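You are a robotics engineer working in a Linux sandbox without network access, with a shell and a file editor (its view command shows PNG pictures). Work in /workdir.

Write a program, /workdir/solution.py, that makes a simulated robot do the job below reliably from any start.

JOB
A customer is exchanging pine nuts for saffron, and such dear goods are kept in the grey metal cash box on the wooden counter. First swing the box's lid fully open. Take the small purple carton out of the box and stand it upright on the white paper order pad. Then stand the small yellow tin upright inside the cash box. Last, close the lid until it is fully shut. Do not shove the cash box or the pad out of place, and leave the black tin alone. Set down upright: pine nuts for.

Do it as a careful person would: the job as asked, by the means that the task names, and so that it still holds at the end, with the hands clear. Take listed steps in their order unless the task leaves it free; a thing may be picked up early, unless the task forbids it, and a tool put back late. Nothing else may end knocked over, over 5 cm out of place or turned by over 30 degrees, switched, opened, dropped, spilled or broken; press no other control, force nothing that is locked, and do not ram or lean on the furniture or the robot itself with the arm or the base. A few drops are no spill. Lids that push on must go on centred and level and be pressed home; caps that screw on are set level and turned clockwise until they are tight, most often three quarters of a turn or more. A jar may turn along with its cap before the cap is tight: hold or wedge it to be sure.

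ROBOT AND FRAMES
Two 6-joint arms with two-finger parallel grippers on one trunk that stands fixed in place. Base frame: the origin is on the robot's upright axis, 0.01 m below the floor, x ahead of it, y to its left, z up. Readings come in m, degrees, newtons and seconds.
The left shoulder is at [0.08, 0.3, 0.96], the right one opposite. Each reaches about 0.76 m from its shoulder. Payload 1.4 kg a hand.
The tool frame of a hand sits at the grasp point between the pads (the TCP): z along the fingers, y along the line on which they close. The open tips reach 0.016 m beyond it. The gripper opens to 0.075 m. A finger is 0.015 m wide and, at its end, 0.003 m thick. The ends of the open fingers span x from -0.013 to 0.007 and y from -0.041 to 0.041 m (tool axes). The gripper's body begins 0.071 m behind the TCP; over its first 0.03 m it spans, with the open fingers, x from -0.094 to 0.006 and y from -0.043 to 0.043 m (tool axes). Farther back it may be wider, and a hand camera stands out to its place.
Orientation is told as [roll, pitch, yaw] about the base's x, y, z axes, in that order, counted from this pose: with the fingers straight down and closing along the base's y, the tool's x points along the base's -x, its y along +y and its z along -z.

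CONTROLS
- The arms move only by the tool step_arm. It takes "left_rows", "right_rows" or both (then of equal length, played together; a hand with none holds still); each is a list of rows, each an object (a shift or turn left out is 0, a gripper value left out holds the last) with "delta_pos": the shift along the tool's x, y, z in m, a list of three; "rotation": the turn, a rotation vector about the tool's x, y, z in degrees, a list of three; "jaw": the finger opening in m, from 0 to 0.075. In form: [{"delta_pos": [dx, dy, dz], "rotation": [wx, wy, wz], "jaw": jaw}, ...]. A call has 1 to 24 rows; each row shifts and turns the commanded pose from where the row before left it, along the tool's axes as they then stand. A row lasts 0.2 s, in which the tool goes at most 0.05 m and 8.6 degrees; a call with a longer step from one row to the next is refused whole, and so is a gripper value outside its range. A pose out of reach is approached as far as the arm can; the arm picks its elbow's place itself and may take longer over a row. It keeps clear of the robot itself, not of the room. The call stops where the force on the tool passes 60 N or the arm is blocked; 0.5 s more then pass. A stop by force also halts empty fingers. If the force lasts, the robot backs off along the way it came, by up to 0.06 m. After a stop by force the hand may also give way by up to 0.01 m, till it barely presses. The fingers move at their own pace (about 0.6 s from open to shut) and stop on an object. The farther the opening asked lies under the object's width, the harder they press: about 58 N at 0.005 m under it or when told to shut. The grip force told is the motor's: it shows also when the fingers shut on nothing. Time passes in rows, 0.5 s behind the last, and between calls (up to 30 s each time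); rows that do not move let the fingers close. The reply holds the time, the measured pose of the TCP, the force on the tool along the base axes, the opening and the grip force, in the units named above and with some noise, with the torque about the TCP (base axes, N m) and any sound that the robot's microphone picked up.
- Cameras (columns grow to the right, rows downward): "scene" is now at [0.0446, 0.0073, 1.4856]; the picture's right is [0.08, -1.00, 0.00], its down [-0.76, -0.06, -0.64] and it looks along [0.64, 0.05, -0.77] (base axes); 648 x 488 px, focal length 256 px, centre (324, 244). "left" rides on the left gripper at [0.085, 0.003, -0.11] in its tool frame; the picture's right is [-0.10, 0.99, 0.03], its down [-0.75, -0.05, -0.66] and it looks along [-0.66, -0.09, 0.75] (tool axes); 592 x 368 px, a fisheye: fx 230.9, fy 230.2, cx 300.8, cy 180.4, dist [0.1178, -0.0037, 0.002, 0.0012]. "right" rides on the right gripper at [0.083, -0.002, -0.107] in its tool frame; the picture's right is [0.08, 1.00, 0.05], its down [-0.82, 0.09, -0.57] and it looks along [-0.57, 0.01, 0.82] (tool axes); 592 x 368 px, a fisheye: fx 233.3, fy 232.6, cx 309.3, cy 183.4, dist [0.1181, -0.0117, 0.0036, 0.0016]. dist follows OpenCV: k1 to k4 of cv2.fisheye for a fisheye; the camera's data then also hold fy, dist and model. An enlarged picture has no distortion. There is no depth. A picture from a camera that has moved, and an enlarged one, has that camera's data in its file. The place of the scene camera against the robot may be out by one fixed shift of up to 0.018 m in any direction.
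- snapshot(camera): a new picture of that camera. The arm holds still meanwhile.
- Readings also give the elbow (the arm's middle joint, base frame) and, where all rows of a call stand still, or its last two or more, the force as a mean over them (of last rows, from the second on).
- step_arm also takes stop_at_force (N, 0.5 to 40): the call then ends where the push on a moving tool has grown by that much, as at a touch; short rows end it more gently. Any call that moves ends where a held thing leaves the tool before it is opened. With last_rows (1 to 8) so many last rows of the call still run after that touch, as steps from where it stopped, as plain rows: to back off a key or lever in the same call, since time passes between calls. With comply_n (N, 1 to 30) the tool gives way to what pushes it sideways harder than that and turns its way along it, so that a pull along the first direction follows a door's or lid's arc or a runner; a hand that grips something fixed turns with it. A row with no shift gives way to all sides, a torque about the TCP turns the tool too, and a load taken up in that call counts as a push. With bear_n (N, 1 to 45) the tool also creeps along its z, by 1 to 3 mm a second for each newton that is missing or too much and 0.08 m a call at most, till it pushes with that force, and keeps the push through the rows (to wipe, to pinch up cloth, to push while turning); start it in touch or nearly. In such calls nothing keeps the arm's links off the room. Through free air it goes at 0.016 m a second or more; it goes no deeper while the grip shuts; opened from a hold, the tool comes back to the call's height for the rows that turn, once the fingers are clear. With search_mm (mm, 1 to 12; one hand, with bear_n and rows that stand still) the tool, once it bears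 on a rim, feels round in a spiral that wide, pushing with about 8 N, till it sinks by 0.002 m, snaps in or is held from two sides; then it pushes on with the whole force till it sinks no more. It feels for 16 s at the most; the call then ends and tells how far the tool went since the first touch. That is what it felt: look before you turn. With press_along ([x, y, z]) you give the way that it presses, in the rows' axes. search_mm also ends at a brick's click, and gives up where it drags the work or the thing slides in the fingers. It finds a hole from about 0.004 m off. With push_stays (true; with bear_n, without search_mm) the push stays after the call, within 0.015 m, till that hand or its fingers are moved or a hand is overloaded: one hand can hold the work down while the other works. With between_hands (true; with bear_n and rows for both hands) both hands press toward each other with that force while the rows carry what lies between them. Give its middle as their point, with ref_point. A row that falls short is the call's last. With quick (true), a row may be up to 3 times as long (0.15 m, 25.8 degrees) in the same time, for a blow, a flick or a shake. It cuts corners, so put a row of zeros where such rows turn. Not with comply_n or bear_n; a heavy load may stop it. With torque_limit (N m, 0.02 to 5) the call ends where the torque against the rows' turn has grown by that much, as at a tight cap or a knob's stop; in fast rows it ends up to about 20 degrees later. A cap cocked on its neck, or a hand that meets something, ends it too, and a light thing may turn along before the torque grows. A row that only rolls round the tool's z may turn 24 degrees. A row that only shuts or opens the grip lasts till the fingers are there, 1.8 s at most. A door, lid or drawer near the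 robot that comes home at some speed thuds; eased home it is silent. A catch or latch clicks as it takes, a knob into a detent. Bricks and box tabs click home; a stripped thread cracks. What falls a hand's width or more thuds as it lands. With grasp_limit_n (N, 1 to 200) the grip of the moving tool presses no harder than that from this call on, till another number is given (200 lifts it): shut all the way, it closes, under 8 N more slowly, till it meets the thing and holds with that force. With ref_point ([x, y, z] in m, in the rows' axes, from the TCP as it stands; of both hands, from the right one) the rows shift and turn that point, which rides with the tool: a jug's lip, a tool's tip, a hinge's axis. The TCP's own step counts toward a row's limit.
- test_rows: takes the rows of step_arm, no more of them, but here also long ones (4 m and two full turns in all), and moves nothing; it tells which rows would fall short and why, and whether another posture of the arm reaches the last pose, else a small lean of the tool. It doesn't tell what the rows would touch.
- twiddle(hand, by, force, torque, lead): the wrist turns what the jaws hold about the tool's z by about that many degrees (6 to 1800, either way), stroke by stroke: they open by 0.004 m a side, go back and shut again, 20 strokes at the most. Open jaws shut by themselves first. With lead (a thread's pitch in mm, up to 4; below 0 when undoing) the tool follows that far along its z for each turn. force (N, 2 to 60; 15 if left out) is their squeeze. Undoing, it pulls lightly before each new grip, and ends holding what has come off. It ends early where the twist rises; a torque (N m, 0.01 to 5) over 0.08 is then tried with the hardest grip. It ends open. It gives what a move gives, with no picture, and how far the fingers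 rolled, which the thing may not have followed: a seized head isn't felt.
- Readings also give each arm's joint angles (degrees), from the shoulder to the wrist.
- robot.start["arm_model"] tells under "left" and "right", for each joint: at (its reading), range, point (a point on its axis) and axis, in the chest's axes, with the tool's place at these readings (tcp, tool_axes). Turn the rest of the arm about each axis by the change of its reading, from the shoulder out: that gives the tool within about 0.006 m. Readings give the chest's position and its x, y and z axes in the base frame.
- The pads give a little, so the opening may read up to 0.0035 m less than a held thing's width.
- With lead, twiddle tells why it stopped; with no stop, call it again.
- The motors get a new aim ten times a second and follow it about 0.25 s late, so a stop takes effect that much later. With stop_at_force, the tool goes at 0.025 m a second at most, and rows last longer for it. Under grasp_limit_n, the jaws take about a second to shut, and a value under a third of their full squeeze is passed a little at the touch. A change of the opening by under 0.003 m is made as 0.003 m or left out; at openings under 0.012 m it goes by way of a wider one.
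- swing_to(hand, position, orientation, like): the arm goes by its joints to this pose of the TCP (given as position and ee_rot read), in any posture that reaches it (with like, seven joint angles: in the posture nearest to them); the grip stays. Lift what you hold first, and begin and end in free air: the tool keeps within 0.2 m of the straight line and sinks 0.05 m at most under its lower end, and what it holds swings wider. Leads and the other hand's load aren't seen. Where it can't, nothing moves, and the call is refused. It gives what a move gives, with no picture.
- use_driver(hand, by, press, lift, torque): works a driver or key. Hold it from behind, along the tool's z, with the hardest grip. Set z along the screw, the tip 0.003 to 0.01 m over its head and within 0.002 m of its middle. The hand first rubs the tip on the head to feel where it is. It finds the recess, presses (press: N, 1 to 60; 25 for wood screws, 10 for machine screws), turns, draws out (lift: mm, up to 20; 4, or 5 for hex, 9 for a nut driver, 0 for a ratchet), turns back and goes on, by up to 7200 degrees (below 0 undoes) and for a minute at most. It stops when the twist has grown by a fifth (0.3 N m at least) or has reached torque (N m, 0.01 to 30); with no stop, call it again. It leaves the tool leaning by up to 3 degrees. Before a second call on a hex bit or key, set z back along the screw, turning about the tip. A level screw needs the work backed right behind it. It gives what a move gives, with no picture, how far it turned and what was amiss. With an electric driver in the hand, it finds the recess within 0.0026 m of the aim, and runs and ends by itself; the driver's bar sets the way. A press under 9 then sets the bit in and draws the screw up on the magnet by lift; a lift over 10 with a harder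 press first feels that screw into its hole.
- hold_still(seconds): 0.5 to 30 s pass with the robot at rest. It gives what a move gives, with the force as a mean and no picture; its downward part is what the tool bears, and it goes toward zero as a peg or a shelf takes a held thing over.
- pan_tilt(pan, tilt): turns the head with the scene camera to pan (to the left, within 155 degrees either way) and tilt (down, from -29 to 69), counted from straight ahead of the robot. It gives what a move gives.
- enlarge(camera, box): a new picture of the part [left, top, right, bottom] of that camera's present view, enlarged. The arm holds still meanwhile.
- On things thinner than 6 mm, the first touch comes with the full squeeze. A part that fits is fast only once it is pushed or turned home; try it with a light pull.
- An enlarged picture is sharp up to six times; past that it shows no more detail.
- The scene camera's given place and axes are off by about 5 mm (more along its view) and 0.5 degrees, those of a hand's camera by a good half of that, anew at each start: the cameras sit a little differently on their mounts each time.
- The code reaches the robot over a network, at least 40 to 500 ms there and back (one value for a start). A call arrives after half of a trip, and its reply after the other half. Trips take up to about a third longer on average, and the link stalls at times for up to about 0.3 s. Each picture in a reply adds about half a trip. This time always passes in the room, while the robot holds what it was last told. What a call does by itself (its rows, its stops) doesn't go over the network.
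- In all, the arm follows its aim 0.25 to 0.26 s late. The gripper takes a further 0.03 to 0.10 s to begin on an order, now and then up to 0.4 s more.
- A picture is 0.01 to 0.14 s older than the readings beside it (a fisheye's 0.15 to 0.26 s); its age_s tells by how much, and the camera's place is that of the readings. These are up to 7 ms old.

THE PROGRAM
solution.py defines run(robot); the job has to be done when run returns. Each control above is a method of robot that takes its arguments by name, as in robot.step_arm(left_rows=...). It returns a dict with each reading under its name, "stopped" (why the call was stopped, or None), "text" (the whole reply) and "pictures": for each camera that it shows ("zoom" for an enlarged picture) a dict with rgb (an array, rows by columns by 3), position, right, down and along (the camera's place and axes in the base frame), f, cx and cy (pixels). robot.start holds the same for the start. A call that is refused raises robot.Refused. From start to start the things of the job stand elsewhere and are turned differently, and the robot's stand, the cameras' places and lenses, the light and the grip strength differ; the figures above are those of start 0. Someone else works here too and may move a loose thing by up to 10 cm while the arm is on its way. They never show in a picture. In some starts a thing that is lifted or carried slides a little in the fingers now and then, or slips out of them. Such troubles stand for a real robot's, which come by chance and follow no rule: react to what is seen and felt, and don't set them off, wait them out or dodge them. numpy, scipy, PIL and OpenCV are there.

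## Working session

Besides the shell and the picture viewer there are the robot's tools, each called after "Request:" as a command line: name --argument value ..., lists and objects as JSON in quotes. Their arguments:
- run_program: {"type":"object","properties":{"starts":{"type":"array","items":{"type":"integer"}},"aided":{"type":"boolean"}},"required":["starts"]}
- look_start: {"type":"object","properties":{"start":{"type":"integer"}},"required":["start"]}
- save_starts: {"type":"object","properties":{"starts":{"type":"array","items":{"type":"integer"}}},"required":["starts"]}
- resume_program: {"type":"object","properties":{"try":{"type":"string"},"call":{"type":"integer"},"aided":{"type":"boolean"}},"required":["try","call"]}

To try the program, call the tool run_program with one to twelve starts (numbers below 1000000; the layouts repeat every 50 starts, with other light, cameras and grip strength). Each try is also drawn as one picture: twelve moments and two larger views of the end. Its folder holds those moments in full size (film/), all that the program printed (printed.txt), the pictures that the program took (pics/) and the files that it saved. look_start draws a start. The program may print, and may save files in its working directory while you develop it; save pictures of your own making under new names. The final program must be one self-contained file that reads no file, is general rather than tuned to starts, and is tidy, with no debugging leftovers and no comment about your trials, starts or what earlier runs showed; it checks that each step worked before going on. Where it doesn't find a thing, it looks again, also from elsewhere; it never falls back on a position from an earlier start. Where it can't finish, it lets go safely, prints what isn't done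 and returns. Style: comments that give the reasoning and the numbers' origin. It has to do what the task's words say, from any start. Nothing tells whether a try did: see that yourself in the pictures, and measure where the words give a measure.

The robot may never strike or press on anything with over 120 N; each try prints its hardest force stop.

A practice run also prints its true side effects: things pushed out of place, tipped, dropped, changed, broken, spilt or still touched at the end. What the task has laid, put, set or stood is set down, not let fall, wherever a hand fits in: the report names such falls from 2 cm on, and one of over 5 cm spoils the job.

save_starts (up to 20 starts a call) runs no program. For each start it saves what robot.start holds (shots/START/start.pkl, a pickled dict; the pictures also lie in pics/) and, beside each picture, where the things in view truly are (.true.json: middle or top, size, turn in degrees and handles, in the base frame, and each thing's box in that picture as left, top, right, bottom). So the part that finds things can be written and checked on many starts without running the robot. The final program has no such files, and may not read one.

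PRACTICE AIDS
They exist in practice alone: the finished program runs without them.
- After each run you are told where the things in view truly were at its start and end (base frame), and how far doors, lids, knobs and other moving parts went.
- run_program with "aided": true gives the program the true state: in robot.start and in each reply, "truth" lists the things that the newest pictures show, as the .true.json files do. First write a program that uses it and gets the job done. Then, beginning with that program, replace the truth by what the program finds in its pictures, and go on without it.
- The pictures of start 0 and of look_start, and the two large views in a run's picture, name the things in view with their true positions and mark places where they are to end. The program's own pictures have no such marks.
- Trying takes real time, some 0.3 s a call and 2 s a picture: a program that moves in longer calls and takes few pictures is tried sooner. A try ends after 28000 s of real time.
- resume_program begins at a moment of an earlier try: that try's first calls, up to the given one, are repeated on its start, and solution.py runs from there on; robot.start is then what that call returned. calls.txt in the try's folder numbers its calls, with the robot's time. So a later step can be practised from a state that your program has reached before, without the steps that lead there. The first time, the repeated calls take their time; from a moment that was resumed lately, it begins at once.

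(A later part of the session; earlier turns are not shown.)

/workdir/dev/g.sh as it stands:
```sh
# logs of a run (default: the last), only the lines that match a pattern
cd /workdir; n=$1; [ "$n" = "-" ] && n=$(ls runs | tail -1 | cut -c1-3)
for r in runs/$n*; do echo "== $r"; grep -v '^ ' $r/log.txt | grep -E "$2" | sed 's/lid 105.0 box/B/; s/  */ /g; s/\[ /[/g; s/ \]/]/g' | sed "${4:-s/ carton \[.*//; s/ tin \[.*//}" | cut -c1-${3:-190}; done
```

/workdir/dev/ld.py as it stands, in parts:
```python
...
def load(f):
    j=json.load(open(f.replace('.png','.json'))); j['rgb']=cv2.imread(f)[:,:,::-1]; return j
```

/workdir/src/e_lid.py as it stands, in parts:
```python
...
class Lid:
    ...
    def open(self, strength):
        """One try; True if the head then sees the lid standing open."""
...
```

```bash
cd /workdir && sh dev/g.sh - '^#[0-9]+ (W |L |A at|lip|!!|TEST)' 165
```

```text
== runs/068_start60
#88 lip 0.0092 [-2.2 -0. 5.3] [60. 38.8 98.5 -29.5 -47.1 -76.8] || lid -0.0 box 6,0 y-2 t0
#90 W 3 [-1. -0. 2.] || lid 0.0 box 6,0 y-2 t0
#92 W 4 [-1. -0. 3.] || lid 0.0 box 6,0 y-2 t0
#94 W 5 [-0. -0. 3.] || lid 0.0 box 6,0 y-2 t0
#96 W 6 [-1. 0. 4.] || lid 0.0 box 6,0 y-2 t0
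#98 W 7 [-0. -0. 4.] || lid 0.0 box 6,0 y-2 t0
#100 W 8 [-0. 0. 5.] || lid 0.0 box 7,0 y-2 t0
#102 W 9 [1. 0. 8.] || lid 0.0 box 7,0 y-2 t1
#104 W 10 [2. 0. 10.] || lid 0.0 box 8,0 y-2 t2
#106 W 11 [2. 0. 13.] || lid 0.0 box 8,0 y-2 t3
#109 A at [1.9 -3.6 -6.8] [-2.1 15.6 101.8 15.5 -34.7 -36.1] || lid 0.1 box 8,0 y-2 t2
#113 L 12 [-4. -4. -4.] [-1. 5. 11.] 9 [1.2 -1.3 0.7] || lid 0.1 box 8,0 y-2 t1
#115 L 14 [-5. -5. -5.] [-1. 6. 12.] 9 [1.3 -1.4 0.9] || lid 0.1 box 8,0 y-2 t1
#116 TEST left hand would fall short: row 1 (row 1: the arm would meet the other arm; short by 0.017 m and 4.0 degrees; another posture of the arm reaches the last p
#117 L 16 [-5. -5. -5.] [-1. 6. 13.] 9 [1.4 -1.4 1.] || lid 0.1 box 7,0 y-2 t1
#118 TEST left hand would fall short: row 1, 2 (row 1: the arm would meet the other arm; short by 0.021 m and 6.0 degrees; another posture of the arm reaches the las
#119 L 18 [-5. -5. -5.] [-1. 6. 13.] 9 [1.4 -1.4 1.] || lid 0.1 box 7,0 y-2 t1
#120 TEST left hand would fall short: row 1, 2 (row 1: the arm would meet the other arm; short by 0.018 m and 5.0 degrees; another posture of the arm reaches the las
#121 L 20 [-5. -6. -5.] [-1. 7. 13.] 9 [1.5 -1.5 1.1] || lid 0.1 box 7,0 y-2 t1
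#122 TEST left hand would fall short: row 1, 2, 4, 7 (row 1: the arm would meet the other arm; short by 0.014 m and 4.0 degrees; another posture of the arm reaches t
#123 !! stopped in row 2 (right hand): the arm was blocked; the commanded pose is now the measured one [] || lid 0.0 box 6,-3 y-1 t0
#123 L 22 [5. -1. 0.] [-4. -1. 1.] 9 [-1.6 0.1 -0.5] || lid 0.0 box 6,-3 y-1 t0
== runs/068_start62
#85 lip 0.0078 [-1.183 0.127 0.748] [52.3 30.2 116. -41.1 -37. -80.8] || lid 0.0 box 5,1 y-2 t0
#87 W 3 [0. 0. 3.] || lid 0.1 box 5,1 y-2 t1
#89 W 4 [-0. 1. 3.] || lid 0.1 box 5,1 y-2 t1
#91 W 5 [-0. 0. 3.] || lid 0.1 box 5,1 y-2 t1
#93 W 6 [1. -1. 4.] || lid 0.1 box 5,1 y-2 t1
#95 W 7 [0. 0. 5.] || lid 0.1 box 6,1 y-2 t1
#97 W 8 [2. -0. 9.] || lid 0.1 box 6,1 y-2 t3
#100 A at [1.2 -2. -2.3] [-12.3 20.5 99.2 8.3 -24.8 -45.8] || lid 0.1 box 7,0 y-2 t3
#104 L 12 [-4. -3. -7.] [1. 3. 20.] 7.1 [4.6 -2.1 -0.4] || lid 5.2 box 7,1 y-1 t0
== runs/068_start64
#92 lip 0.0096 [0.496 -0.318 -0.138] [45.8 20.1 135.3 -52.7 -19. -85.8] || lid -0.0 box 6,1 y-1 t0
#94 W 3 [-0. 0. 1.] || lid 0.0 box 6,1 y-1 t0
#96 W 4 [0. 0. 1.] || lid 0.0 box 6,1 y-1 t0
#98 W 5 [0. 0. 1.] || lid 0.0 box 6,1 y-1 t0
#100 W 6 [0. 0. 2.] || lid 0.0 box 6,1 y-1 t0
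#102 W 7 [-0. 1. 3.] || lid 0.0 box 6,1 y-1 t0
#104 W 8 [2. 0. 7.] || lid 0.0 box 7,1 y-1 t2
#106 W 9 [3. 1. 12.] || lid 0.0 box 7,1 y-1 t3
#109 A at [-1.7 0.8 -6.8] [-20.9 9.1 113.1 2.1 -8.1 -58.5] || lid 0.0 box 7,1 y-1 t0
#113 L 12 [-3. -3. -1.] [-2. 5. 5.] 9 [3. 0.2 0.4] || lid 0.1 box 7,1 y-1 t0
#115 L 14 [-4. -4. -2.] [-2. 6. 6.] 9 [3.3 0.1 0.5] || lid 0.1 box 7,1 y-1 t0
#117 L 16 [-4. -4. -2.] [-2. 7. 8.] 9 [3.4 -0.2 0.8] || lid 0.1 box 7,1 y-1 t1
#119 L 18 [-4. -4. -4.] [-1. 8. 13.] 8.7 [3.1 -0.9 1.1] || lid 0.1 box 8,2 y0 t3
#121 L 20 [-4. -4. -4.] [-1. 8. 13.] 8.7 [3.1 -0.9 1.1] || lid 0.1 box 8,2 y0 t3
#123 L 22 [-4. -4. -4.] [-1. 8. 13.] 8.7 [3.1 -0.9 1.1] || lid 0.1 box 8,2 y0 t3
#125 !! stopped in row 7 (right hand): the arm was blocked; the commanded pose is now the measured one [] || lid 0.0 box -5,-4 y-5 t0
#125 L 24 [3. 0. -4.] [-11. 4. 1.] 9.6 [1.3 1.9 -0.5] || lid 0.0 box -5,-4 y-5 t0
```

```bash
cd /workdir && cat dev/dyn.py dev/x_flick.py; grep -h "heard" runs/052_start5*/log.txt | head -5 | cut -c1-200; grep -l "x_flick\|VARIANTS\|variants" runs/*/solution.py | head -20
```

```text
# rough model of the arm's own lag (PD joints, point masses), to see how the fingertip strays in a quick move
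from see import *
exec(open('/workdir/src/c_arm.py').read()+open('/workdir/src/e_lid.py').read())
class R0: start=pickle.load(open('/workdir/shots/0/start.pkl','rb'))
def chain(arm,q):
    out, across = level(q[0]), level(q[0] + 90)
    upper, fore, link = (turn(across, a) @ UP for a in np.cumsum(q[1:4]) - [0, arm.KINK, 0])
    sq=np.cross(across,link); p,ax=arm.pose(q)
    s=arm.base+arm.SHOULDER*out; e=s+arm.UPPER*upper; w=e+arm.FORE*fore; w2=w+arm.WRIST*link
    O=[arm.base,s,e,w,w2,w2]; A=[UP,across,across,across,-sq,ax[:,2]]
    M=[((s+e)/2,1.47,2),((e+w)/2,0.98,3),(w+0.06*link,0.47,4),(w2+0.04*ax[:,2],0.4,5),(w2+0.09*ax[:,2]+0.02*ax[:,0],0.7,6)]
    def J(P,n=6): return np.array([np.cross(A[i],P-O[i])*(i<n) for i in range(6)]).T
    H=np.diag([.032]*3+[.004]*3)+sum(m*J(P,n).T@J(P,n) for P,m,n in M)
    return p,ax,H,J
def fly(arm,start,poses,sign,T=0.9,kd=np.array([5,5,5,1.5,1.5,1.5]),load=None):
    P=[start]
    for p,a in poses:
        p0,a0=P[-1]; P+=[((p0+p)/2,a0@from_rotvec(rotvec(a0.T@a)/2)),(p,a)]
    Q=np.radians([arm.joints(*x) for x in P]); q=Q[0].copy(); v=np.zeros(6); dt=0.004; tr=[]
    for t in np.arange(0,T,dt):
        qc=np.array([np.interp(t,np.arange(len(Q))*0.1,Q[:,i]) for i in range(6)])
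        p,ax,H,J=chain(arm,np.degrees(q)); tip=p+TIP*ax[:,2]-sign*OPEN/2*ax[:,1]; tr.append(tip)
        tau=arm.STIFFNESS*(qc-q)
        if load is not None and tip[2]>load: tau=tau+J(tip).T@(-2.2*UP)
        v=np.linalg.solve(H+dt*np.diag(kd),H@v+dt*tau); q=q+dt*v
    return np.array(tr)
if __name__=='__main__':
  arm=Arm(R0,'left')
  for s in (0,3):
    box=true_things(layout(s)['T'])[Box]; ahead=level(box.heading); left=level(box.heading+90)
    for roll,tilt,skew,d,lean,pitch,hold in ((-90,80,-5,.09,.04,0,15),(-90,80,-5,.13,.04,0,15),(90,75,0,.149,.04,0,17),(90,75,0,.149,.12,0,25),(90,75,0,.149,.04,0,35),(90,75,0,.149,.1,0,38),(90,75,0,.149,.16,0,20),(90,75,0,.12,.08,0,20),(90,75,0,.11,.1,15,22),(90,75,0,.149,.15,15,30)):
        lid=Lid(box,arm,box.heading+skew,roll); st=lid.hand(lid.rim(0)-0.035*UP,tilt)
        top=(st[0]+d*unit(UP+lean*ahead),turn(left,pitch)@st[1]); h=lid.bearing(hold,lid.hand(lid.rim(hold),tilt-pitch/2),1.5)
        tr=fly(arm,st,[top,h],np.sign(st[1][2,1]),load=lid.rim(0)[2])-box.at(HINGE)
        z=tr[:,2]; r=np.where(z>0,np.hypot(tr@ahead,z),-tr@ahead)-RIM*box.scale; n=z.argmax(); f=lambda a,zz:np.interp(zz,z[:n+1],a[:n+1],right=np.nan)
        zs=[0,.02,.04,.06,.08,.1]
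        print(s,roll,tilt,d,lean,pitch,hold,'out',np.round(f(r,zs)*1000),f'max {r.max()*1000:.0f} min {r.min()*1000:.0f} side {(tr@left).min()*1000:.0f} {(tr@left).max()*1000:.0f} v {f(np.gradient(z)/.004,0):.2f} top {z.max():.3f}')
VAR=[(149,12,12,32,14),(148,12,20,32,14),(146,12,30,32,14),(148,25,20,35,14),(146,25,32,35,14),(142,25,45,35,14),(149,0,12,30,14),(148,0,20,30,14),(149,-12,4,28,14),(149,-12,14,28,14),(149,-25,4,28,14),(149,-25,14,28,14),(149,6,15,30,14),(148,18,24,32,14)]
def run(robot):
    job=Job(robot); job.right.park(); job.left.park()
    lid=Lid(job.arms,job.head,job.find(Box)); lid.has_room(job.find(Tin)); arm=lid.arm
    arm.travel(*lid.before(0.07, 0.05), jaw=OPEN); arm.move(*lid.before(-0.005, 0.05)); lid.aim_at_lock(0.05)
    lid.touch_wall(0.04); lead=(arm.aim - arm.position) @ lid.ahead
    arm.move(*lid.before(-0.03, 0.025), step=0.01); lid.aim_at_lock(0.024)
    H=lambda:np.array(_T['cash box lid']['handles'][0]); Y=lambda:heading_of(np.array(_T['cash box lid']['pivot'])-H())
    h0,y0,b0=H(),Y(),lid.box; res=[]
    try:
      for stroke,pitch,f1,end,fwd,*more in VAR:
        h=H(); pv=np.array(_T['cash box lid']['pivot']); b=Box(b0.foot,b0.heading+Y()-y0,b0.scale); lid.box=b.moved(b0.lock().foot-b.lock().foot+h-h0); u=lid.ahead=level(b.heading); start,ax=lid.before(-0.035)
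        arm.move(start+0.01*UP-0.025*u,ax, step=0.02)
        arm.move(start - 0.02*u, step=0.01); arm.settle(start, 0.002, UP[None]); arm.shift((0.019 + lead) * u, step=0.005); z0=arm.position[2]-start[2]
        top = arm.aim + stroke/1000*UP + f1/1000*u, turn(level(lid.box.heading + 90), pitch) @ arm.aim_axes
        arm.heard=''; P=[top,lid.lifting(end,fwd/1000)]+([lid.lifting(more[0],more[1]/1000)] if more else [])
        if arm.slack(P)<0: res.append('lim'); continue
        n0=robot.hold_still(seconds=0.5)['t']; arm.follow(P, step=0.15, quick=True)
        ang=_T['cash box lid']['now']; tl=_T['cash box']['tilt']; c='c' if 'click' in arm.heard else ''
        say('flick',stroke,pitch,end,z0,(arm.position-arm.aim)*1000,robot.hold_still(seconds=0.5)['t']-n0)
        if ang>3 or tl>3: arm.follow([lid.lifting(x) for x in [*range(end,2,-5),0]],step=0.01)
        if tl>3: arm.move(*lid.before(-0.02), step=0.01)
        arm.shift(-(0.025+(arm.aim-lid.before(0)[0])@u)*u,step=0.01); d=(_T['cash box lid']['pivot']-pv)@u*1000
        res.append(f"{abs(ang):.0f}{c}{f'T{tl}' if tl>2 else ''}/{d:.0f}")
    finally: print('RES',arm.side,lid.skew,' '.join(f'{r:8}' for r in res))
#306 !! None ['heard: click'] || lid -0.0 box 9,-3 y3 t0
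#306 out heard: click || lid -0.0 box 9,-3 y3 t0
#216 !! None ['heard: click'] || lid -0.0 box 2,0 y1 t0 tin [0.509, 0.12, 0.928] t0 y60
#216 out heard: click || lid -0.0 box 2,0 y1 t0
#632 !! None ['heard: click'] || lid -0.0 box -19,8 y2 t0 tin [0.566, 0.015, 0.925] t0 y-78
```

```bash
cd /workdir && python - <<'E'
import pickle
s=pickle.load(open('shots/0/start.pkl','rb'))
m=s['arm_model']['right']
print(m if not isinstance(m,dict) else '\n'.join(f'{k}: {v}' for k,v in m.items()))
E
sh dev/g.sh 052 'FLICK|lid plan' 150 | head -70
```

```text
at: [-0.28, 7.95, 0.0, 118.32, 53.36, 90.44, -0.25]
range: [[-148.0, 173.0], [-88.0, 118.0], [0.0, 0.0], [2.0, 175.0], [-88.0, 88.0], [2.0, 178.0], [-118.0, 118.0]]
point: [[0.06, -0.3, -0.0409], [0.08, -0.3001, 0.0], [0.08, -0.3001, 0.0], [0.1165, -0.3003, 0.2615], [0.3495, -0.3014, 0.1649], [0.3895, -0.3016, 0.0912], [0.3502, -0.3017, 0.0556]]
axis: [[0.0, 0.0, 1.0], [0.005, 1.0, 0.0], [0.0, 0.0, 0.0], [0.005, 1.0, 0.0], [0.005, 1.0, 0.0], [-1.0, 0.005, -0.0066], [0.0065, -0.0078, -0.9999]]
slides: [False, False, False, False, False, False, False]
tcp: [0.3071, -0.3027, -0.0756]
tool_axes: [[-1.0, 0.0006, -0.0065], [0.0006, 1.0, -0.0078], [0.0065, -0.0078, -0.9999]]
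== runs/052_start50
#16 lid plan left 0 True || lid -0.0 box 0,0 y0 t0
#57 FLICK 0.125 10 [-6.6 0.9 -28.1] || lid 0.0 box 12,-2 y1 t30
#77 lid plan left 0 True || lid -0.0 box 5,-3 y2 t0
#118 FLICK 0.137 11 [-5.6 -0.6 0.] || lid 38.5 box 7,-7 y4 t0
== runs/052_start53
#16 lid plan left 0 True || lid -0.0 box 0,0 y0 t0
#69 FLICK 0.125 10 [-4.3 1.6 2.3] || lid 27.1 box 4,0 y1 t9
== runs/052_start57
#16 lid plan right 8 True || lid -0.0 box 0,0 y0 t0
#63 FLICK 0.125 10 [-5.7 0.3 -26.9] || lid 0.0 box 7,0 y-1 t29
#83 lid plan right 8 True || lid -0.0 box -2,2 y-2 t0
#130 FLICK 0.137 11 [-1. -0. 9.2] || lid -0.0 box 0,3 y-2 t0
#154 lid plan right 8 True || lid -0.0 box 0,3 y-2 t0
#201 FLICK 0.148 12 [-0.9 -1.7 2.2] || lid -0.0 box -11,5 y-5 t0
#225 lid plan left -8 True || lid -0.0 box -11,5 y-5 t0
#279 FLICK 0.148 12 [-1.9 -0.8 12.] || lid -0.0 box -20,5 y-4 t0
#303 lid plan left -8 True || lid -0.0 box -20,5 y-4 t0
#357 FLICK 0.148 12 [-1.9 0.2 10.8] || lid -0.0 box -16,4 y-3 t0
#381 lid plan left -15 True || lid -0.0 box -16,4 y-3 t0
#435 FLICK 0.148 12 [-5.4 -3. 6.] || lid 37.7 box -9,1 y-1 t0
== runs/052_start58
#16 lid plan right 8 True || lid -0.0 box 0,0 y0 t0
#63 FLICK 0.125 10 [-10.3 2.6 -20.7] || lid 27.8 box 12,5 y-3 t0
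== runs/052_start59
#16 lid plan left 0 True || lid -0.0 box 0,0 y0 t0
#56 FLICK 0.125 10 [-6. 1. -3.3] || lid -0.0 box 9,0 y0 t0
#80 lid plan left 0 True || lid -0.0 box 9,0 y0 t0
#121 FLICK 0.137 11 [-1.5 -3.8 8.5] || lid -0.0 box 18,-3 y0 t0
#145 lid plan left 0 True || lid -0.0 box 18,-3 y0 t0
#185 FLICK 0.148 12 [-2. -2.8 -3.4] || lid -0.0 box 28,-5 y0 t0
#209 lid plan left 0 True || lid -0.0 box 28,-5 y0 t0
#254 FLICK 0.148 12 [-3.6 -3.7 3.7] || lid -0.0 box 37,-6 y0 t0
== runs/052_start60
#16 lid plan left 0 True || lid -0.0 box 0,0 y0 t0
#54 FLICK 0.125 10 [-3.6 -0.4 12.4] || lid -0.0 box 0,1 y-1 t0
#78 lid plan left 0 True || lid -0.0 box 0,1 y-1 t0
#115 FLICK 0.137 11 [-5.7 -2.9 12.] || lid -0.0 box 2,2 y-1 t0
#139 lid plan left 0 True || lid -0.0 box 2,2 y-1 t0
#178 FLICK 0.148 12 [-2.6 -1.9 7.8] || lid -0.0 box 13,-1 y-1 t0
#202 lid plan left 0 True || lid -0.0 box 13,-1 y-1 t0
#241 FLICK 0.148 12 [-7.1 -0.6 12.] || lid -0.0 box 20,-2 y0 t0
#265 lid plan left 0 True || lid -0.0 box 20,-2 y0 t0
#306 FLICK 0.148 12 [-3.4 -1. -9.1] || lid -0.0 box 34,-5 y2 t0
#326 lid plan left 0 True || lid -0.0 box 34,-5 y2 t0
#367 FLICK 0.148 12 [-6.9 -0.2 2.4] || lid -0.0 box 43,-6 y1 t0
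== runs/052_start61
#16 lid plan left 0 True || lid -0.0 box 0,0 y0 t0
#59 FLICK 0.125 10 [-5.3 -1.5 -9.2] || lid 31.4 box 7,-2 y2 t0
== runs/052_start62
#16 lid plan left 0 True || lid -0.0 box 0,0 y0 t0
#52 FLICK 0.125 10 [-4.6 -0.2 -7.8] || lid 33.8 box 7,-3 y1 t0
== runs/052_start64
#16 lid plan right 8 True || lid -0.0 box 0,0 y0 t0
#57 FLICK 0.125 10 [-11.9 -0.2 -51.8] || lid 0.0 box 18,2 y1 t18
#84 lid plan right 0 True || lid -0.0 box 4,0 y1 t0
#128 FLICK 0.137 11 [-9.6 1.5 -36.4] || lid 0.0 box 16,1 y0 t25
#148 lid plan right 0 True || lid -0.0 box 8,1 y1 t0
#190 FLICK 0.148 12 [-9.9 1.9 -27.4] || lid 0.0 box 14,2 y0 t30
#210 lid plan right 0 True || lid -0.0 box 8,1 y2 t0
#254 FLICK 0.148 12 [-0.7 0.5 7.2] || lid -0.0 box 31,4 y1 t0
#278 lid plan right 0 True || lid -0.0 box 31,4 y1 t0
#322 FLICK 0.148 12 [-1.719 0.835 0.467] || lid -0.0 box 47,6 y2 t0
== runs/052_start65
#16 lid plan left 0 True || lid -0.0 box 0,0 y0 t0
#60 FLICK 0.125 10 [-7.3 0.8 -26.8] || lid 0.0 box 6,1 y1 t29
#87 lid plan left 0 True || lid -0.0 box -17,1 y1 t0
#131 FLICK 0.137 11 [-5.1 -1.3 2.] || lid -0.0 box -19,0 y1 t0
#155 lid plan left 0 True || lid -0.0 box -19,0 y1 t0
#198 FLICK 0.148 12 [-0.8 -3.5 -1.8] || lid -0.0 box -34,-2 y2 t0
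```

```bash
cd /workdir; ls; wc -l src/*.py dev/*.py | tail -60; cat src/a_base.py src/c_arm.py
```

```text
dev
pics
runs
shots
solution.py
src
start0
    37 dev/dbg.py
    37 dev/dyn.py
    29 dev/e1.py
    26 dev/kin.py
    10 dev/lay.py
     3 dev/ld.py
   112 dev/lib0.py
     6 dev/m2.py
     6 dev/m3.py
     4 dev/mk.py
    16 dev/mont.py
    24 dev/p1.py
    29 dev/p2.py
    11 dev/p3.py
    19 dev/p4.py
    18 dev/p5.py
    16 dev/p6.py
    19 dev/p7.py
    29 dev/p8.py
    20 dev/p9.py
    21 dev/see.py
    23 dev/t1.py
    12 dev/t10.py
    41 dev/t11.py
     9 dev/t12.py
    15 dev/t13.py
    19 dev/t14.py
    15 dev/t15.py
    13 dev/t16.py
    24 dev/t17.py
    14 dev/t18.py
    11 dev/t19.py
    11 dev/t2.py
    13 dev/t20.py
    13 dev/t21.py
     9 dev/t22.py
    13 dev/t23.py
    10 dev/t24.py
    23 dev/t25.py
    12 dev/t26.py
    11 dev/t27.py
    15 dev/t28.py
     8 dev/t29.py
    10 dev/t3.py
    22 dev/t4.py
    13 dev/t5.py
    26 dev/t6.py
    38 dev/t7.py
    11 dev/t8.py
    30 dev/t9.py
    17 dev/tab.py
    10 dev/v.py
     7 dev/w.py
    15 dev/x_arc.py
    25 dev/x_flick.py
    61 dev/x_fric.py
    66 dev/x_hold.py
    18 dev/x_lock.py
     2 dev/x_look.py
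  2386 total
from collections import namedtuple
from itertools import product

import cv2
import numpy as np
from scipy.ndimage import gaussian_filter1d, map_coordinates
from scipy.optimize import least_squares
from scipy.spatial.transform import Rotation

UP = np.array([0.0, 0.0, 1.0])
COUNTER = 0.90              # a shop counter's usual height; each hand corrects it by sight and touch


class Failure(Exception):
    """A step that cannot be finished."""


# ---------------------------------------------------------------- geometry

def unit(vector):
    vector = np.asarray(vector, float)
    return vector / np.linalg.norm(vector)


def rotvec(matrix):
    return Rotation.from_matrix(matrix).as_rotvec(degrees=True)


def from_rotvec(degrees):
    return cv2.Rodrigues(np.radians(degrees))[0]


def turn(axis, degrees):
    return from_rotvec(unit(axis) * degrees)


def level(heading):
    """The level unit vector with this heading (degrees left of straight ahead)."""
    return np.array([np.cos(np.radians(heading)), np.sin(np.radians(heading)), 0])


def heading_of(vector):
    return np.degrees(np.arctan2(vector[1], vector[0]))


def wrap(degrees, period=360):
    return (degrees + period / 2) % period - period / 2


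def ramp(values, zero, one):
    return np.clip((values - zero) / (one - zero), 0, 1)


def grid(xs, ys, zs):
    return np.array(list(product(xs, ys, zs)), float)


# ---------------------------------------------------------------- arms

OPEN = 0.075                # widest opening of the jaws
TIP = 0.016                 # the fingertips lie this far beyond the TCP
HAND_DOWN = np.diag([-1.0, 1.0, -1.0])


def hand_axes(heading, tilt, roll=0):
    """Tool axes with the fingers raised by tilt from straight down toward heading.

    With no roll the jaws close level and the camera hangs under the hand; with
    a roll of 90 degrees either way one finger lies above the other.
    """
    return turn(UP, heading) @ turn([0, 1, 0], -tilt) @ HAND_DOWN @ turn(UP, roll)


def hand_gap(points, position, axes, opening):
    """How far a hand stays from the points; the parts behind the fingers count 1 cm larger than they are."""
    local = (points - position) @ axes
    x, y, back = local[:, 0], abs(local[:, 1]), -local[:, 2]
    half_width = np.interp(back, (-TIP, 0.02, 0.07, 0.11, 0.14), (0.003, 0.011, 0.035, 0.035, 0.02)) + opening / 2
    bulge = np.interp(back, (-TIP, 0.02, 0.06), (0.013, 0.035, 0.104))
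    body = np.max([-TIP - back, back - 0.28, y - half_width, x - 0.007, -x - bulge], axis=0)
    camera = np.linalg.norm([x - np.clip(x, 0, 0.085), y, back - 0.115], axis=0) - 0.03
    return min(body.min(), camera.min())


class Arm:
    """One arm: its kinematics, the pose it was told (aim) and the pose it reads."""

    # Lengths and joint ranges as robot.start["arm_model"] gives them. The elbow
    # is straight at 13.75 degrees and is kept 5 degrees short of that.
    SHOULDER, UPPER, FORE, WRIST, KINK = 0.02, 0.264, 0.2522, 0.074, 13.75
    TOOL = np.array([0.044, 0.0, 0.1663])
    LOWEST = np.array([-100, -60, 19, -88, -88, -118])
    HIGHEST = np.array([100, 100, 175, 88, 88, 118])
    # N m per radian: the motors' torque against the joints' lag behind the aim.
    STIFFNESS = np.array([80, 80, 80, 10, 10, 10])

    def __init__(self, robot, side):
        self.robot, self.side = robot, side
        self.outward = 1 if side == "left" else -1
        self.base = np.array([0.06, 0.3 * self.outward, 0.96])
        self.home = np.array([*(self.base + [0.22, 0.13 * self.outward, 0.16]), 30 * self.outward, 30])
        self.heard = ""
        # Where this arm finds things, less where the head camera sees them.
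        self.offset = self.doubted_offset = np.zeros(3)
        self.read(robot.start)
        self.aim, self.aim_axes = self.position, self.axes

    def read(self, reply):
        self.position = np.array(reply[f"{self.side}_position"])
        self.axes = Rotation.from_euler("xyz", reply[f"{self.side}_ee_rot"], degrees=True).as_matrix() @ HAND_DOWN
        self.width = reply[f"{self.side}_width"]
        self.heard += "".join(line for line in reply["text"].splitlines() if line.startswith("heard"))

    def joints(self, position, axes):
        """The joint angles for a pose of the TCP; the elbow loses a degree for each mm out of reach."""
        wrist = position - axes @ self.TOOL - self.base
        out, across = level(heading_of(wrist)), level(heading_of(wrist) + 90)
        thumb, fingers = axes[:, 0], axes[:, 2]
        link = unit(fingers - (fingers @ across) * across)
        square = np.cross(across, link)
        far, high = (wrist - self.WRIST * link) @ out - self.SHOULDER, wrist[2] - self.WRIST * link[2]
        stretch = (far ** 2 + high ** 2 - self.UPPER ** 2 - self.FORE ** 2) / (2 * self.UPPER * self.FORE)
        bend = np.arccos(max(stretch, -1)) if stretch < 1 else 2.25 * (1 - stretch)
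        shoulder = heading_of((high, far)) - heading_of((self.UPPER + self.FORE * np.cos(bend),
                                                         self.FORE * np.sin(bend)))
        elbow = np.degrees(bend) + self.KINK
        return np.array([heading_of(wrist), shoulder, elbow,
                         heading_of((link[2], link @ out)) % 360 - shoulder - elbow,
                         np.degrees(np.arcsin(fingers @ across)),
                         heading_of((square @ thumb, np.cross(square, thumb) @ fingers))])

    def pose(self, joints):
        """The pose of the TCP at these joint angles."""
        out, across = level(joints[0]), level(joints[0] + 90)
        upper, fore, link = (turn(across, angle) @ UP for angle in np.cumsum(joints[1:4]) - [0, self.KINK, 0])
        square = np.cross(across, link)
        fingers = turn(square, -joints[4]) @ link
        thumb = turn(fingers, joints[5]) @ square
        axes = np.column_stack([thumb, np.cross(fingers, thumb), fingers])
        wrist = self.base + self.SHOULDER * out + self.UPPER * upper + self.FORE * fore + self.WRIST * link
        return wrist + axes @ self.TOOL, axes

    def bearing_of(self, point):
        return heading_of(point - self.base)

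    def slack(self, poses):
        """How many degrees the joints stay from their limits in all of the poses."""
        joints = np.array([self.joints(*pose) for pose in poses])
        return np.minimum(joints - self.LOWEST, self.HIGHEST - joints).min()

    def pushing(self, position, axes, force):
        """The aim at which the soft joints exert a force while the hand stays in this pose."""
        joints = self.joints(position, axes)
        levers = np.array([self.pose(joints + step)[0] - self.pose(joints)[0] for step in 0.01 * np.eye(6)])
        return self.pose(joints + np.degrees(levers @ force / np.radians(0.01) / self.STIFFNESS))

    def follow(self, poses, step=0.03, jaw=None, **options):
        """Lead the aim through the poses, step metres a row. False if the robot stopped the move."""
        poses = [(self.reachable(position, axes, 0), axes) for position, axes in poses]
        if self.slack(poses) < -1.5:
            say("range", np.array([self.joints(*pose) for pose in poses]))
            raise Failure(f"the {self.side} arm cannot reach that far")
        rows, longest_turn = [], 25.5 if options.get("quick") else 8
        for position, axes in poses:
            start, start_axes = self.aim, self.aim_axes
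            whole_turn = rotvec(start_axes.T @ axes)
            count = int(max(np.linalg.norm(position - start) / step, np.linalg.norm(whole_turn) / longest_turn)) + 1
            for done in range(count):
                now = start_axes @ from_rotvec(whole_turn * done / count)
                rows.append({"delta_pos": ((position - start) @ now / count).tolist(),
                             "rotation": (whole_turn / count).tolist(),
                             **({} if jaw is None else {"jaw": float(jaw)})})
            self.aim, self.aim_axes = position, axes
        for first in range(0, len(rows), 24):
            reply = self.robot.step_arm(**{f"{self.side}_rows": rows[first:first + 24]}, **options)
            self.read(reply)
            if reply["stopped"]:
                self.aim, self.aim_axes = self.position, self.axes
                return False
        return True

    def move(self, position, axes=None, **options):
        return self.follow([(position, self.aim_axes if axes is None else axes)], **options)

    def shift(self, by, **options):
        return self.move(self.aim + by, **options)

    def set_jaws(self, opening, **options):
        return self.move(self.aim, jaw=opening, **options)

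    def settle(self, position, tolerance, along):
        """Work off the joints' friction until the hand reads the position along some directions."""
        for _ in range(10):
            miss = along.T @ along @ (position - self.position)
            distance = np.linalg.norm(miss)
            if distance < tolerance or (self.aim - self.position) @ miss > 0.016 * distance:
                break
            self.shift(unit(miss) * np.clip(distance, 1.8 * tolerance, 0.006))

    def reachable(self, position, axes, spare=2):
        """The position, drawn toward the shoulder until the elbow has some degrees to spare."""
        while self.joints(position, axes)[2] < self.LOWEST[2] + spare:
            position = position - 0.001 * level(self.bearing_of(position))
        return position

    def lower(self, target, steer=0.0):
        """Creep down to the target's height; False if the hand is held up before.

        The force reading drowns in the joints' friction, but the position is
        steady to 0.1 mm: at a touch the hand stays behind its aim, and 8 mm of
        that press with 1 to 2 N.
        """
        top, lags = self.position[2], [self.position[2] - self.aim[2]]
        while self.position[2] > target[2] + 0.002:
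            step = np.clip(steer * (target - self.position), -0.004, 0.004) * [1, 1, 0] - 0.004 * UP
            stuck = self.position[2] > top - 0.003 and self.aim[2] > top - 0.008
            moved = self.move(self.reachable(self.aim + step, self.aim_axes))
            # At first the joints stick, until the aim leads by some mm.
            lags = [*([] if stuck else lags), self.position[2] - self.aim[2]]
            if not moved or lags[-1] - min(lags[-6:]) > 0.012:
                say("held up", np.array(lags) * 1000)
                return False
        say("lowered", np.array(lags) * 1000)
        return True

    def travel(self, position, axes, **options):
        """Go to a pose through free air, by the joints, never lower than the lower end."""
        start, end = self.joints(self.aim, self.aim_axes), self.joints(position, axes)
        floor = min(self.aim[2], position[2])
        poses = [self.pose(joints) for joints in np.linspace(start, end, int(abs(end - start).max() / 6) + 2)[1:]]
        done = self.follow([(np.maximum(point, [-9, -9, floor]), turned) for point, turned in poses], **options)
        # Friction accounts for 1 cm at most. Beyond that the robot has cut the move short and
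        # taken the pose it reached as its aim.
        if np.linalg.norm(self.aim - self.position) > 0.02:
            self.aim, self.aim_axes = self.position, self.axes
            return False
        return done

    def park(self):
        """Rise clear of the counter and swing out of the head camera's sight."""
        position = self.home[:3]
        if self.aim[2] < position[2] - 0.06:
            heading = heading_of(self.aim - self.base)
            risen = self.aim - 0.02 * level(heading) + (position[2] - 0.04 - self.aim[2]) * UP
            # High up the wrist cannot keep the fingers pointing down.
            self.move(risen, self.aim_axes if self.slack([(risen, self.aim_axes)]) > 0 else hand_axes(heading, 30))
        self.travel(position, hand_axes(*self.home[3:]), step=0.045)

    def look(self):
        # A hand camera's picture is up to 0.26 s older than its pose: let the arm come to rest.
        self.read(self.robot.hold_still(seconds=0.5))
        return View(self.robot.snapshot(camera=self.side)["pictures"][self.side])
```

```bash
cd /workdir; cat src/e_lid.py
```

```text
# ---------------------------------------------------------------- the lid

class Lid:
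    """One hand's work on the lid, with one finger above the other and the camera toward the other arm.

    The lid's catch holds more than the box weighs, and the shut box offers
    nothing to hold it down by. So the lower finger flicks the lip upward: the
    box's inertia opens the catch, and the lid comes to lie on the finger.
    """

    RIM = 0.170             # from the hinge to the lid's front wall
    DEPTH = 0.029           # from the lid's rim to the inside of its top
    # From gentle to the longest quick row: the stroke up and ahead (m), the wrist's turn and the lid's angle after it.
    FLICKS = ((0.10, 0.005, 10, 25), (0.125, 0.005, 10, 30), (0.137, 0.012, 11, 31), (0.148, 0.02, 12, 32))

    def __init__(self, arms, head, box):
        self.arms, self.head = arms, head
        # The box as the head sees it, and as the working arm's own readings place it.
        self.seen = self.box = box
        self.ahead = level(box.heading)
        self.arm, self.skew = arms[0], 0
        self.nudge, self.flip = 0.0, 1

    def directions(self, angle):
        """Along the lid away from the hinge, and the way in which it opens."""
        swing = turn(level(self.box.heading + 90), angle)
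        return swing @ -self.ahead, swing @ UP

    def rim(self, angle, inward=0.0):
        return self.box.at(Box.HINGE) + (self.RIM * self.box.scale - inward) * self.directions(angle)[0]

    def hand(self, point, tilt=80, deep=0.0, opening=OPEN):
        """The pose that has the lower fingertip so deep beyond the point."""
        outward = self.arm.outward * self.flip
        axes = hand_axes(self.box.heading + self.skew, tilt, -90 * outward)
        return point - axes @ [0, outward * opening / 2, TIP - deep], axes

    def stretched(self, point, tilt, *fingers):
        """The same with the wrist lowered as far as the reach demands."""
        while tilt < 103 and self.arm.joints(*self.hand(point, tilt, *fingers))[2] < Arm.LOWEST[2] + 6:
            tilt += 1
        position, axes = self.hand(point, tilt, *fingers)
        return self.arm.reachable(position, axes, 3), axes

    def before(self, height, gap=0.0):
        """In front of the shut box; heights count from the lid's rim."""
        return self.hand(self.rim(0) - gap * self.ahead + height * UP)

    def bearing(self, angle, pose, inward=0.0):
        """The aim that bears the lid's weight, 2.3 N at the rim and none at 75 degrees, where it balances."""
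        outward, opening = self.directions(angle)
        return self.arm.pushing(*pose, 2.3 * np.cos(np.radians(angle + 15)) * opening - inward * outward)

    def lifting(self, angle, forward=0.0):
        """The lip lies on the fingertip. From 35 degrees on, a growing push slides the finger in under the rim."""
        point = self.rim(angle) + 0.008 * UP + forward * self.ahead
        return self.bearing(angle, self.stretched(point, np.interp(angle, (40, 70), (80, 65))),
                            np.interp(angle, (35, 70), (0.7, 4)))

    def hooking(self, angle, deep, pull=0.0, below=0.0, opening=OPEN):
        """The lower finger lies so deep under the lid's front wall, flat from 80 degrees on, and pulls it outward."""
        tilt = np.interp(angle, (0, 30, 62, 80, Box.STOP), (53, 82, 100, 100, 80))
        return self.bearing(angle, self.stretched(self.rim(angle, 0.003 + below), tilt, deep, opening), -pull)

    def has_room(self, tin):
        """Choose the arm and the way it comes to the lock; False if the tin stands in that way."""
        def room():
            return min(hand_gap(tin.points(), *self.before(-0.035, gap), OPEN) for gap in (0, 0.025, 0.05)) > 0.02

        def ease(choice):
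            self.arm, self.skew = choice
            slack = self.arm.slack([self.before(-0.04, 0.06), self.before(0.07, 0.06), self.lifting(40),
                                    self.hooking(62, 0.02, 3), self.hooking(3, -0.04)])
            bend = abs(self.arm.joints(*self.before(0))[4])
            position, axes = self.stretched(self.rim(Box.STOP), 80, 0.02)
            short = max((self.hand(self.rim(Box.STOP), 103, 0.02)[0] - position) @ self.ahead, 0)
            return (4 * min(slack, 8) - 0.5 * max(bend, 25) - abs(self.skew) - 30 * axes[2, 2] - 2000 * short
                    + 12 * room())

        self.arm, self.skew = max(product(self.arms, (-15, -8, 0, 8, 15)), key=ease)
        say("lid plan", self.arm.side, self.skew, room())
        return room()

    def sight_lock(self, reach):
        """How far to the side and upward of its place the hand's camera sees the lock, or None."""
        view, lock = self.arm.look(), self.box.lock()
        score, seen = lock.best_shift(view, Lock.colour(view), np.array([level(lock.heading + 90), UP]), reach)
        note("lock", view, seen, score)
        say("lock shift", (seen.foot - lock.foot) * 1000, score)
        return seen.foot - lock.foot if score > Lock.least_score else None

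    def aim_at_lock(self, reach):
        shift = self.sight_lock(reach)
        if shift is not None:
            self.box = self.box.moved(shift)

    def touch_wall(self, gap):
        """Creep up to the box. It slides at less force than the arm feels, but the head sees it move by 0.6 mm."""
        arm, wall = self.arm, self.before(-0.022)[0]
        arm.move(*self.before(-0.022, gap))
        edge = self.head.rear_edge(self.seen)
        for _ in range(round((gap + 0.05) / 0.004)):
            arm.shift(0.004 * self.ahead)
            nudge = np.correlate(self.head.rear_edge(self.seen), edge, "full").argmax() - len(edge) + 1
            if nudge >= 3:
                say("touched", nudge * 0.2, (arm.position - wall) * 1000)
                self.box = self.box.moved((arm.position - wall) @ self.ahead * self.ahead)
                self.nudge += 0.0002 * nudge
                return
        raise Failure("the finger does not meet the cash box")

    def get_under_lip(self):
        """Put the fingertip against the wall, as low as the hand's body clears the counter."""
        arm = self.arm
        arm.travel(*self.before(0.07, 0.05), jaw=OPEN)
        arm.move(*self.before(-0.005, 0.05))
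        self.aim_at_lock(0.05)
        for gap in (0.04, 0.015, 0.015):
            self.touch_wall(gap)
            touch, lead = arm.position, (arm.aim - arm.position) @ self.ahead
            arm.move(*self.before(-0.03, 0.025), step=0.01)
            # With the distance known the sighting gives the true height: was it the wall, not the lip?
            self.aim_at_lock(0.024)
            say("touch height", (touch - self.before(0)[0])[2])
            if -0.036 < (touch - self.before(0)[0])[2] < -0.006:
                break
        start = self.before(-0.035)[0]
        arm.move(start - 0.02 * self.ahead, step=0.01)
        arm.settle(start, 0.002, UP[None])
        say("before ready", lead * 1000)
        arm.shift((0.019 + lead) * self.ahead, step=0.005)
        say("ready", (arm.position - start) * 1000)

    def flick(self, rise, advance, pitch, angle):
        """False if the catch held, so that the whole box rose and had to be set down again."""
        arm = self.arm
        top = arm.aim + rise * UP + advance * self.ahead, turn(level(self.box.heading + 90), pitch) @ arm.aim_axes
        # The lip draws back as it rises, and the lagging hand has to be sent well after it.
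        arm.follow([top, self.lifting(angle, 0.012)], step=0.15, quick=True)
        say("FLICK", rise, pitch, (arm.position - arm.aim) * 1000)
        for forward in (0.008, -0.002):
            arm.move(*self.lifting(angle, forward))
            shift = self.sight_lock(0.05)
            if shift is not None and shift[2] < 0.045:
                return True
        arm.follow([self.lifting(lower) for lower in np.linspace(angle, 0, 8)], step=0.008)
        arm.move(*self.before(-0.015, 0.003), step=0.008)
        return False

    def swing_up(self, start):
        """Lead the lid right to its stop; falling there, it could throw the box over.

        The finger's friction brakes it. A pinch this deep would jam and lever the box about.
        """
        arm, deep = self.arm, self.DEPTH * self.box.scale
        arm.follow([self.lifting(angle, 0.004) for angle in np.linspace(start + 4, 66, 8)], step=0.01)
        say("under", (arm.position - arm.aim) * 1000)
        arm.move(*self.hooking(60, deep, below=0.015), step=0.01)
        say("inside", (arm.position - arm.aim) * 1000)
        for angles in ((62, 65), (71, 74), (78, 82), (86, 89), (92, 95), (98, 101), (104,)):
            arm.follow([self.hooking(angle, deep, 2.5) for angle in angles], step=0.005)
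            say("arc", angles[-1], (arm.position - arm.aim) * 1000)
        arm.move(*self.hooking(Box.STOP - 2, deep, below=0.025), step=0.005)
        say("let go")

    def withdraw(self):
        arm = self.arm
        backs = [(arm.aim - back * arm.aim_axes[:, 2], arm.aim_axes) for back in (0.015, 0.03, 0.045, 0.06)]
        arm.follow([(arm.aim, arm.aim_axes), *(pose for pose in backs if arm.slack([pose]) > 0)], step=0.015)
        arm.park()

    def open(self, strength):
        """One try; True if the head then sees the lid standing open."""
        lock = self.head.lock_of(self.seen)
        self.get_under_lip()
        self.arm.heard = ""
        if self.flick(*self.FLICKS[strength]) and "click" not in self.arm.heard:
            self.swing_up(self.FLICKS[strength][-1])
        self.withdraw()
        pushed = self.head.lock_of(self.seen) - lock
        say("pushed", pushed * 1000)
        self.seen = self.seen.moved(pushed)
        self.box = self.box.moved(pushed - self.nudge * self.ahead)
        return self.head.sees_lid_up(self.seen)

    def pinch(self, deep):
        """Take the open lid by its front wall; the lower finger goes first, so that it lies flat."""
        arm = self.arm
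        arm.travel(*self.hooking(Box.STOP, -0.05, below=0.025), jaw=OPEN)
        arm.move(*self.hooking(Box.STOP, deep, below=0.025), step=0.008)
        for opening in (OPEN, 0.055, 0.035, 0.02):
            arm.move(*self.hooking(Box.STOP, deep, 1, opening=opening), jaw=opening, step=0.008, grasp_limit_n=20)
        arm.set_jaws(0)
        say("pinched", arm.width, (arm.position - arm.aim) * 1000)

    def let_down(self, deep):
        """Draw the lid past its balance, let it ride down on the lower finger and slip that out."""
        arm = self.arm
        for angles in ((103, 101), (98, 95), (91, 87), range(82, 59, -5)):
            arm.follow([self.hooking(angle, deep, 0.5, opening=0.012) for angle in angles], step=0.004, jaw=0)
            say("pull", angles[-1], arm.width, (arm.position - arm.aim) * 1000)
        for opening in (0.035, 0.055, OPEN):
            arm.move(*self.hooking(58, deep, opening=opening), jaw=opening, step=0.008)
        arm.follow([self.hooking(angle, 0.017) for angle in range(54, 3, -5)], step=0.01)
        say("low")
        arm.move(*self.hooking(2, -0.04), step=0.004)
        say("out", arm.heard)
        arm.park()

    def press(self):
        """Push on the lid's front until the aim lies 4 cm under it, which takes 5 to 10 N."""
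        arm = self.arm
        spot = self.box.at((-0.06, 0, Box.size[2]))
        axes = hand_axes(arm.bearing_of(spot), 50)
        arm.travel(arm.reachable(spot + 0.06 * UP, axes), axes, jaw=0.03)
        arm.follow([(arm.reachable(spot + height * UP, axes), axes) for height in (0.02, -0.04)], step=0.01)
        say("pressed")
        arm.move(arm.reachable(spot + 0.07 * UP, axes))
        arm.park()

    def close(self):
        arm, across = self.arm, level(self.box.heading + 90)
        # Where the fingers would have to point upward to reach the lip, take the rim nearer to the arm.
        for _ in range(2):
            if self.hooking(Box.STOP, 0.024)[1][2, 2] > 0.09:
                self.box = self.box.moved(0.045 * np.sign((arm.base - self.box.foot) @ across) * across)
                say("aside")
        for deep in (0.024, 0.032, 0.04, 0.05):
            arm.heard = ""
            self.pinch(deep)
            self.let_down(deep)
            if not self.head.sees_lid_up(self.seen):
                if "click" not in arm.heard:
                    self.press()
                return
        raise Failure("the lid does not come down")
```

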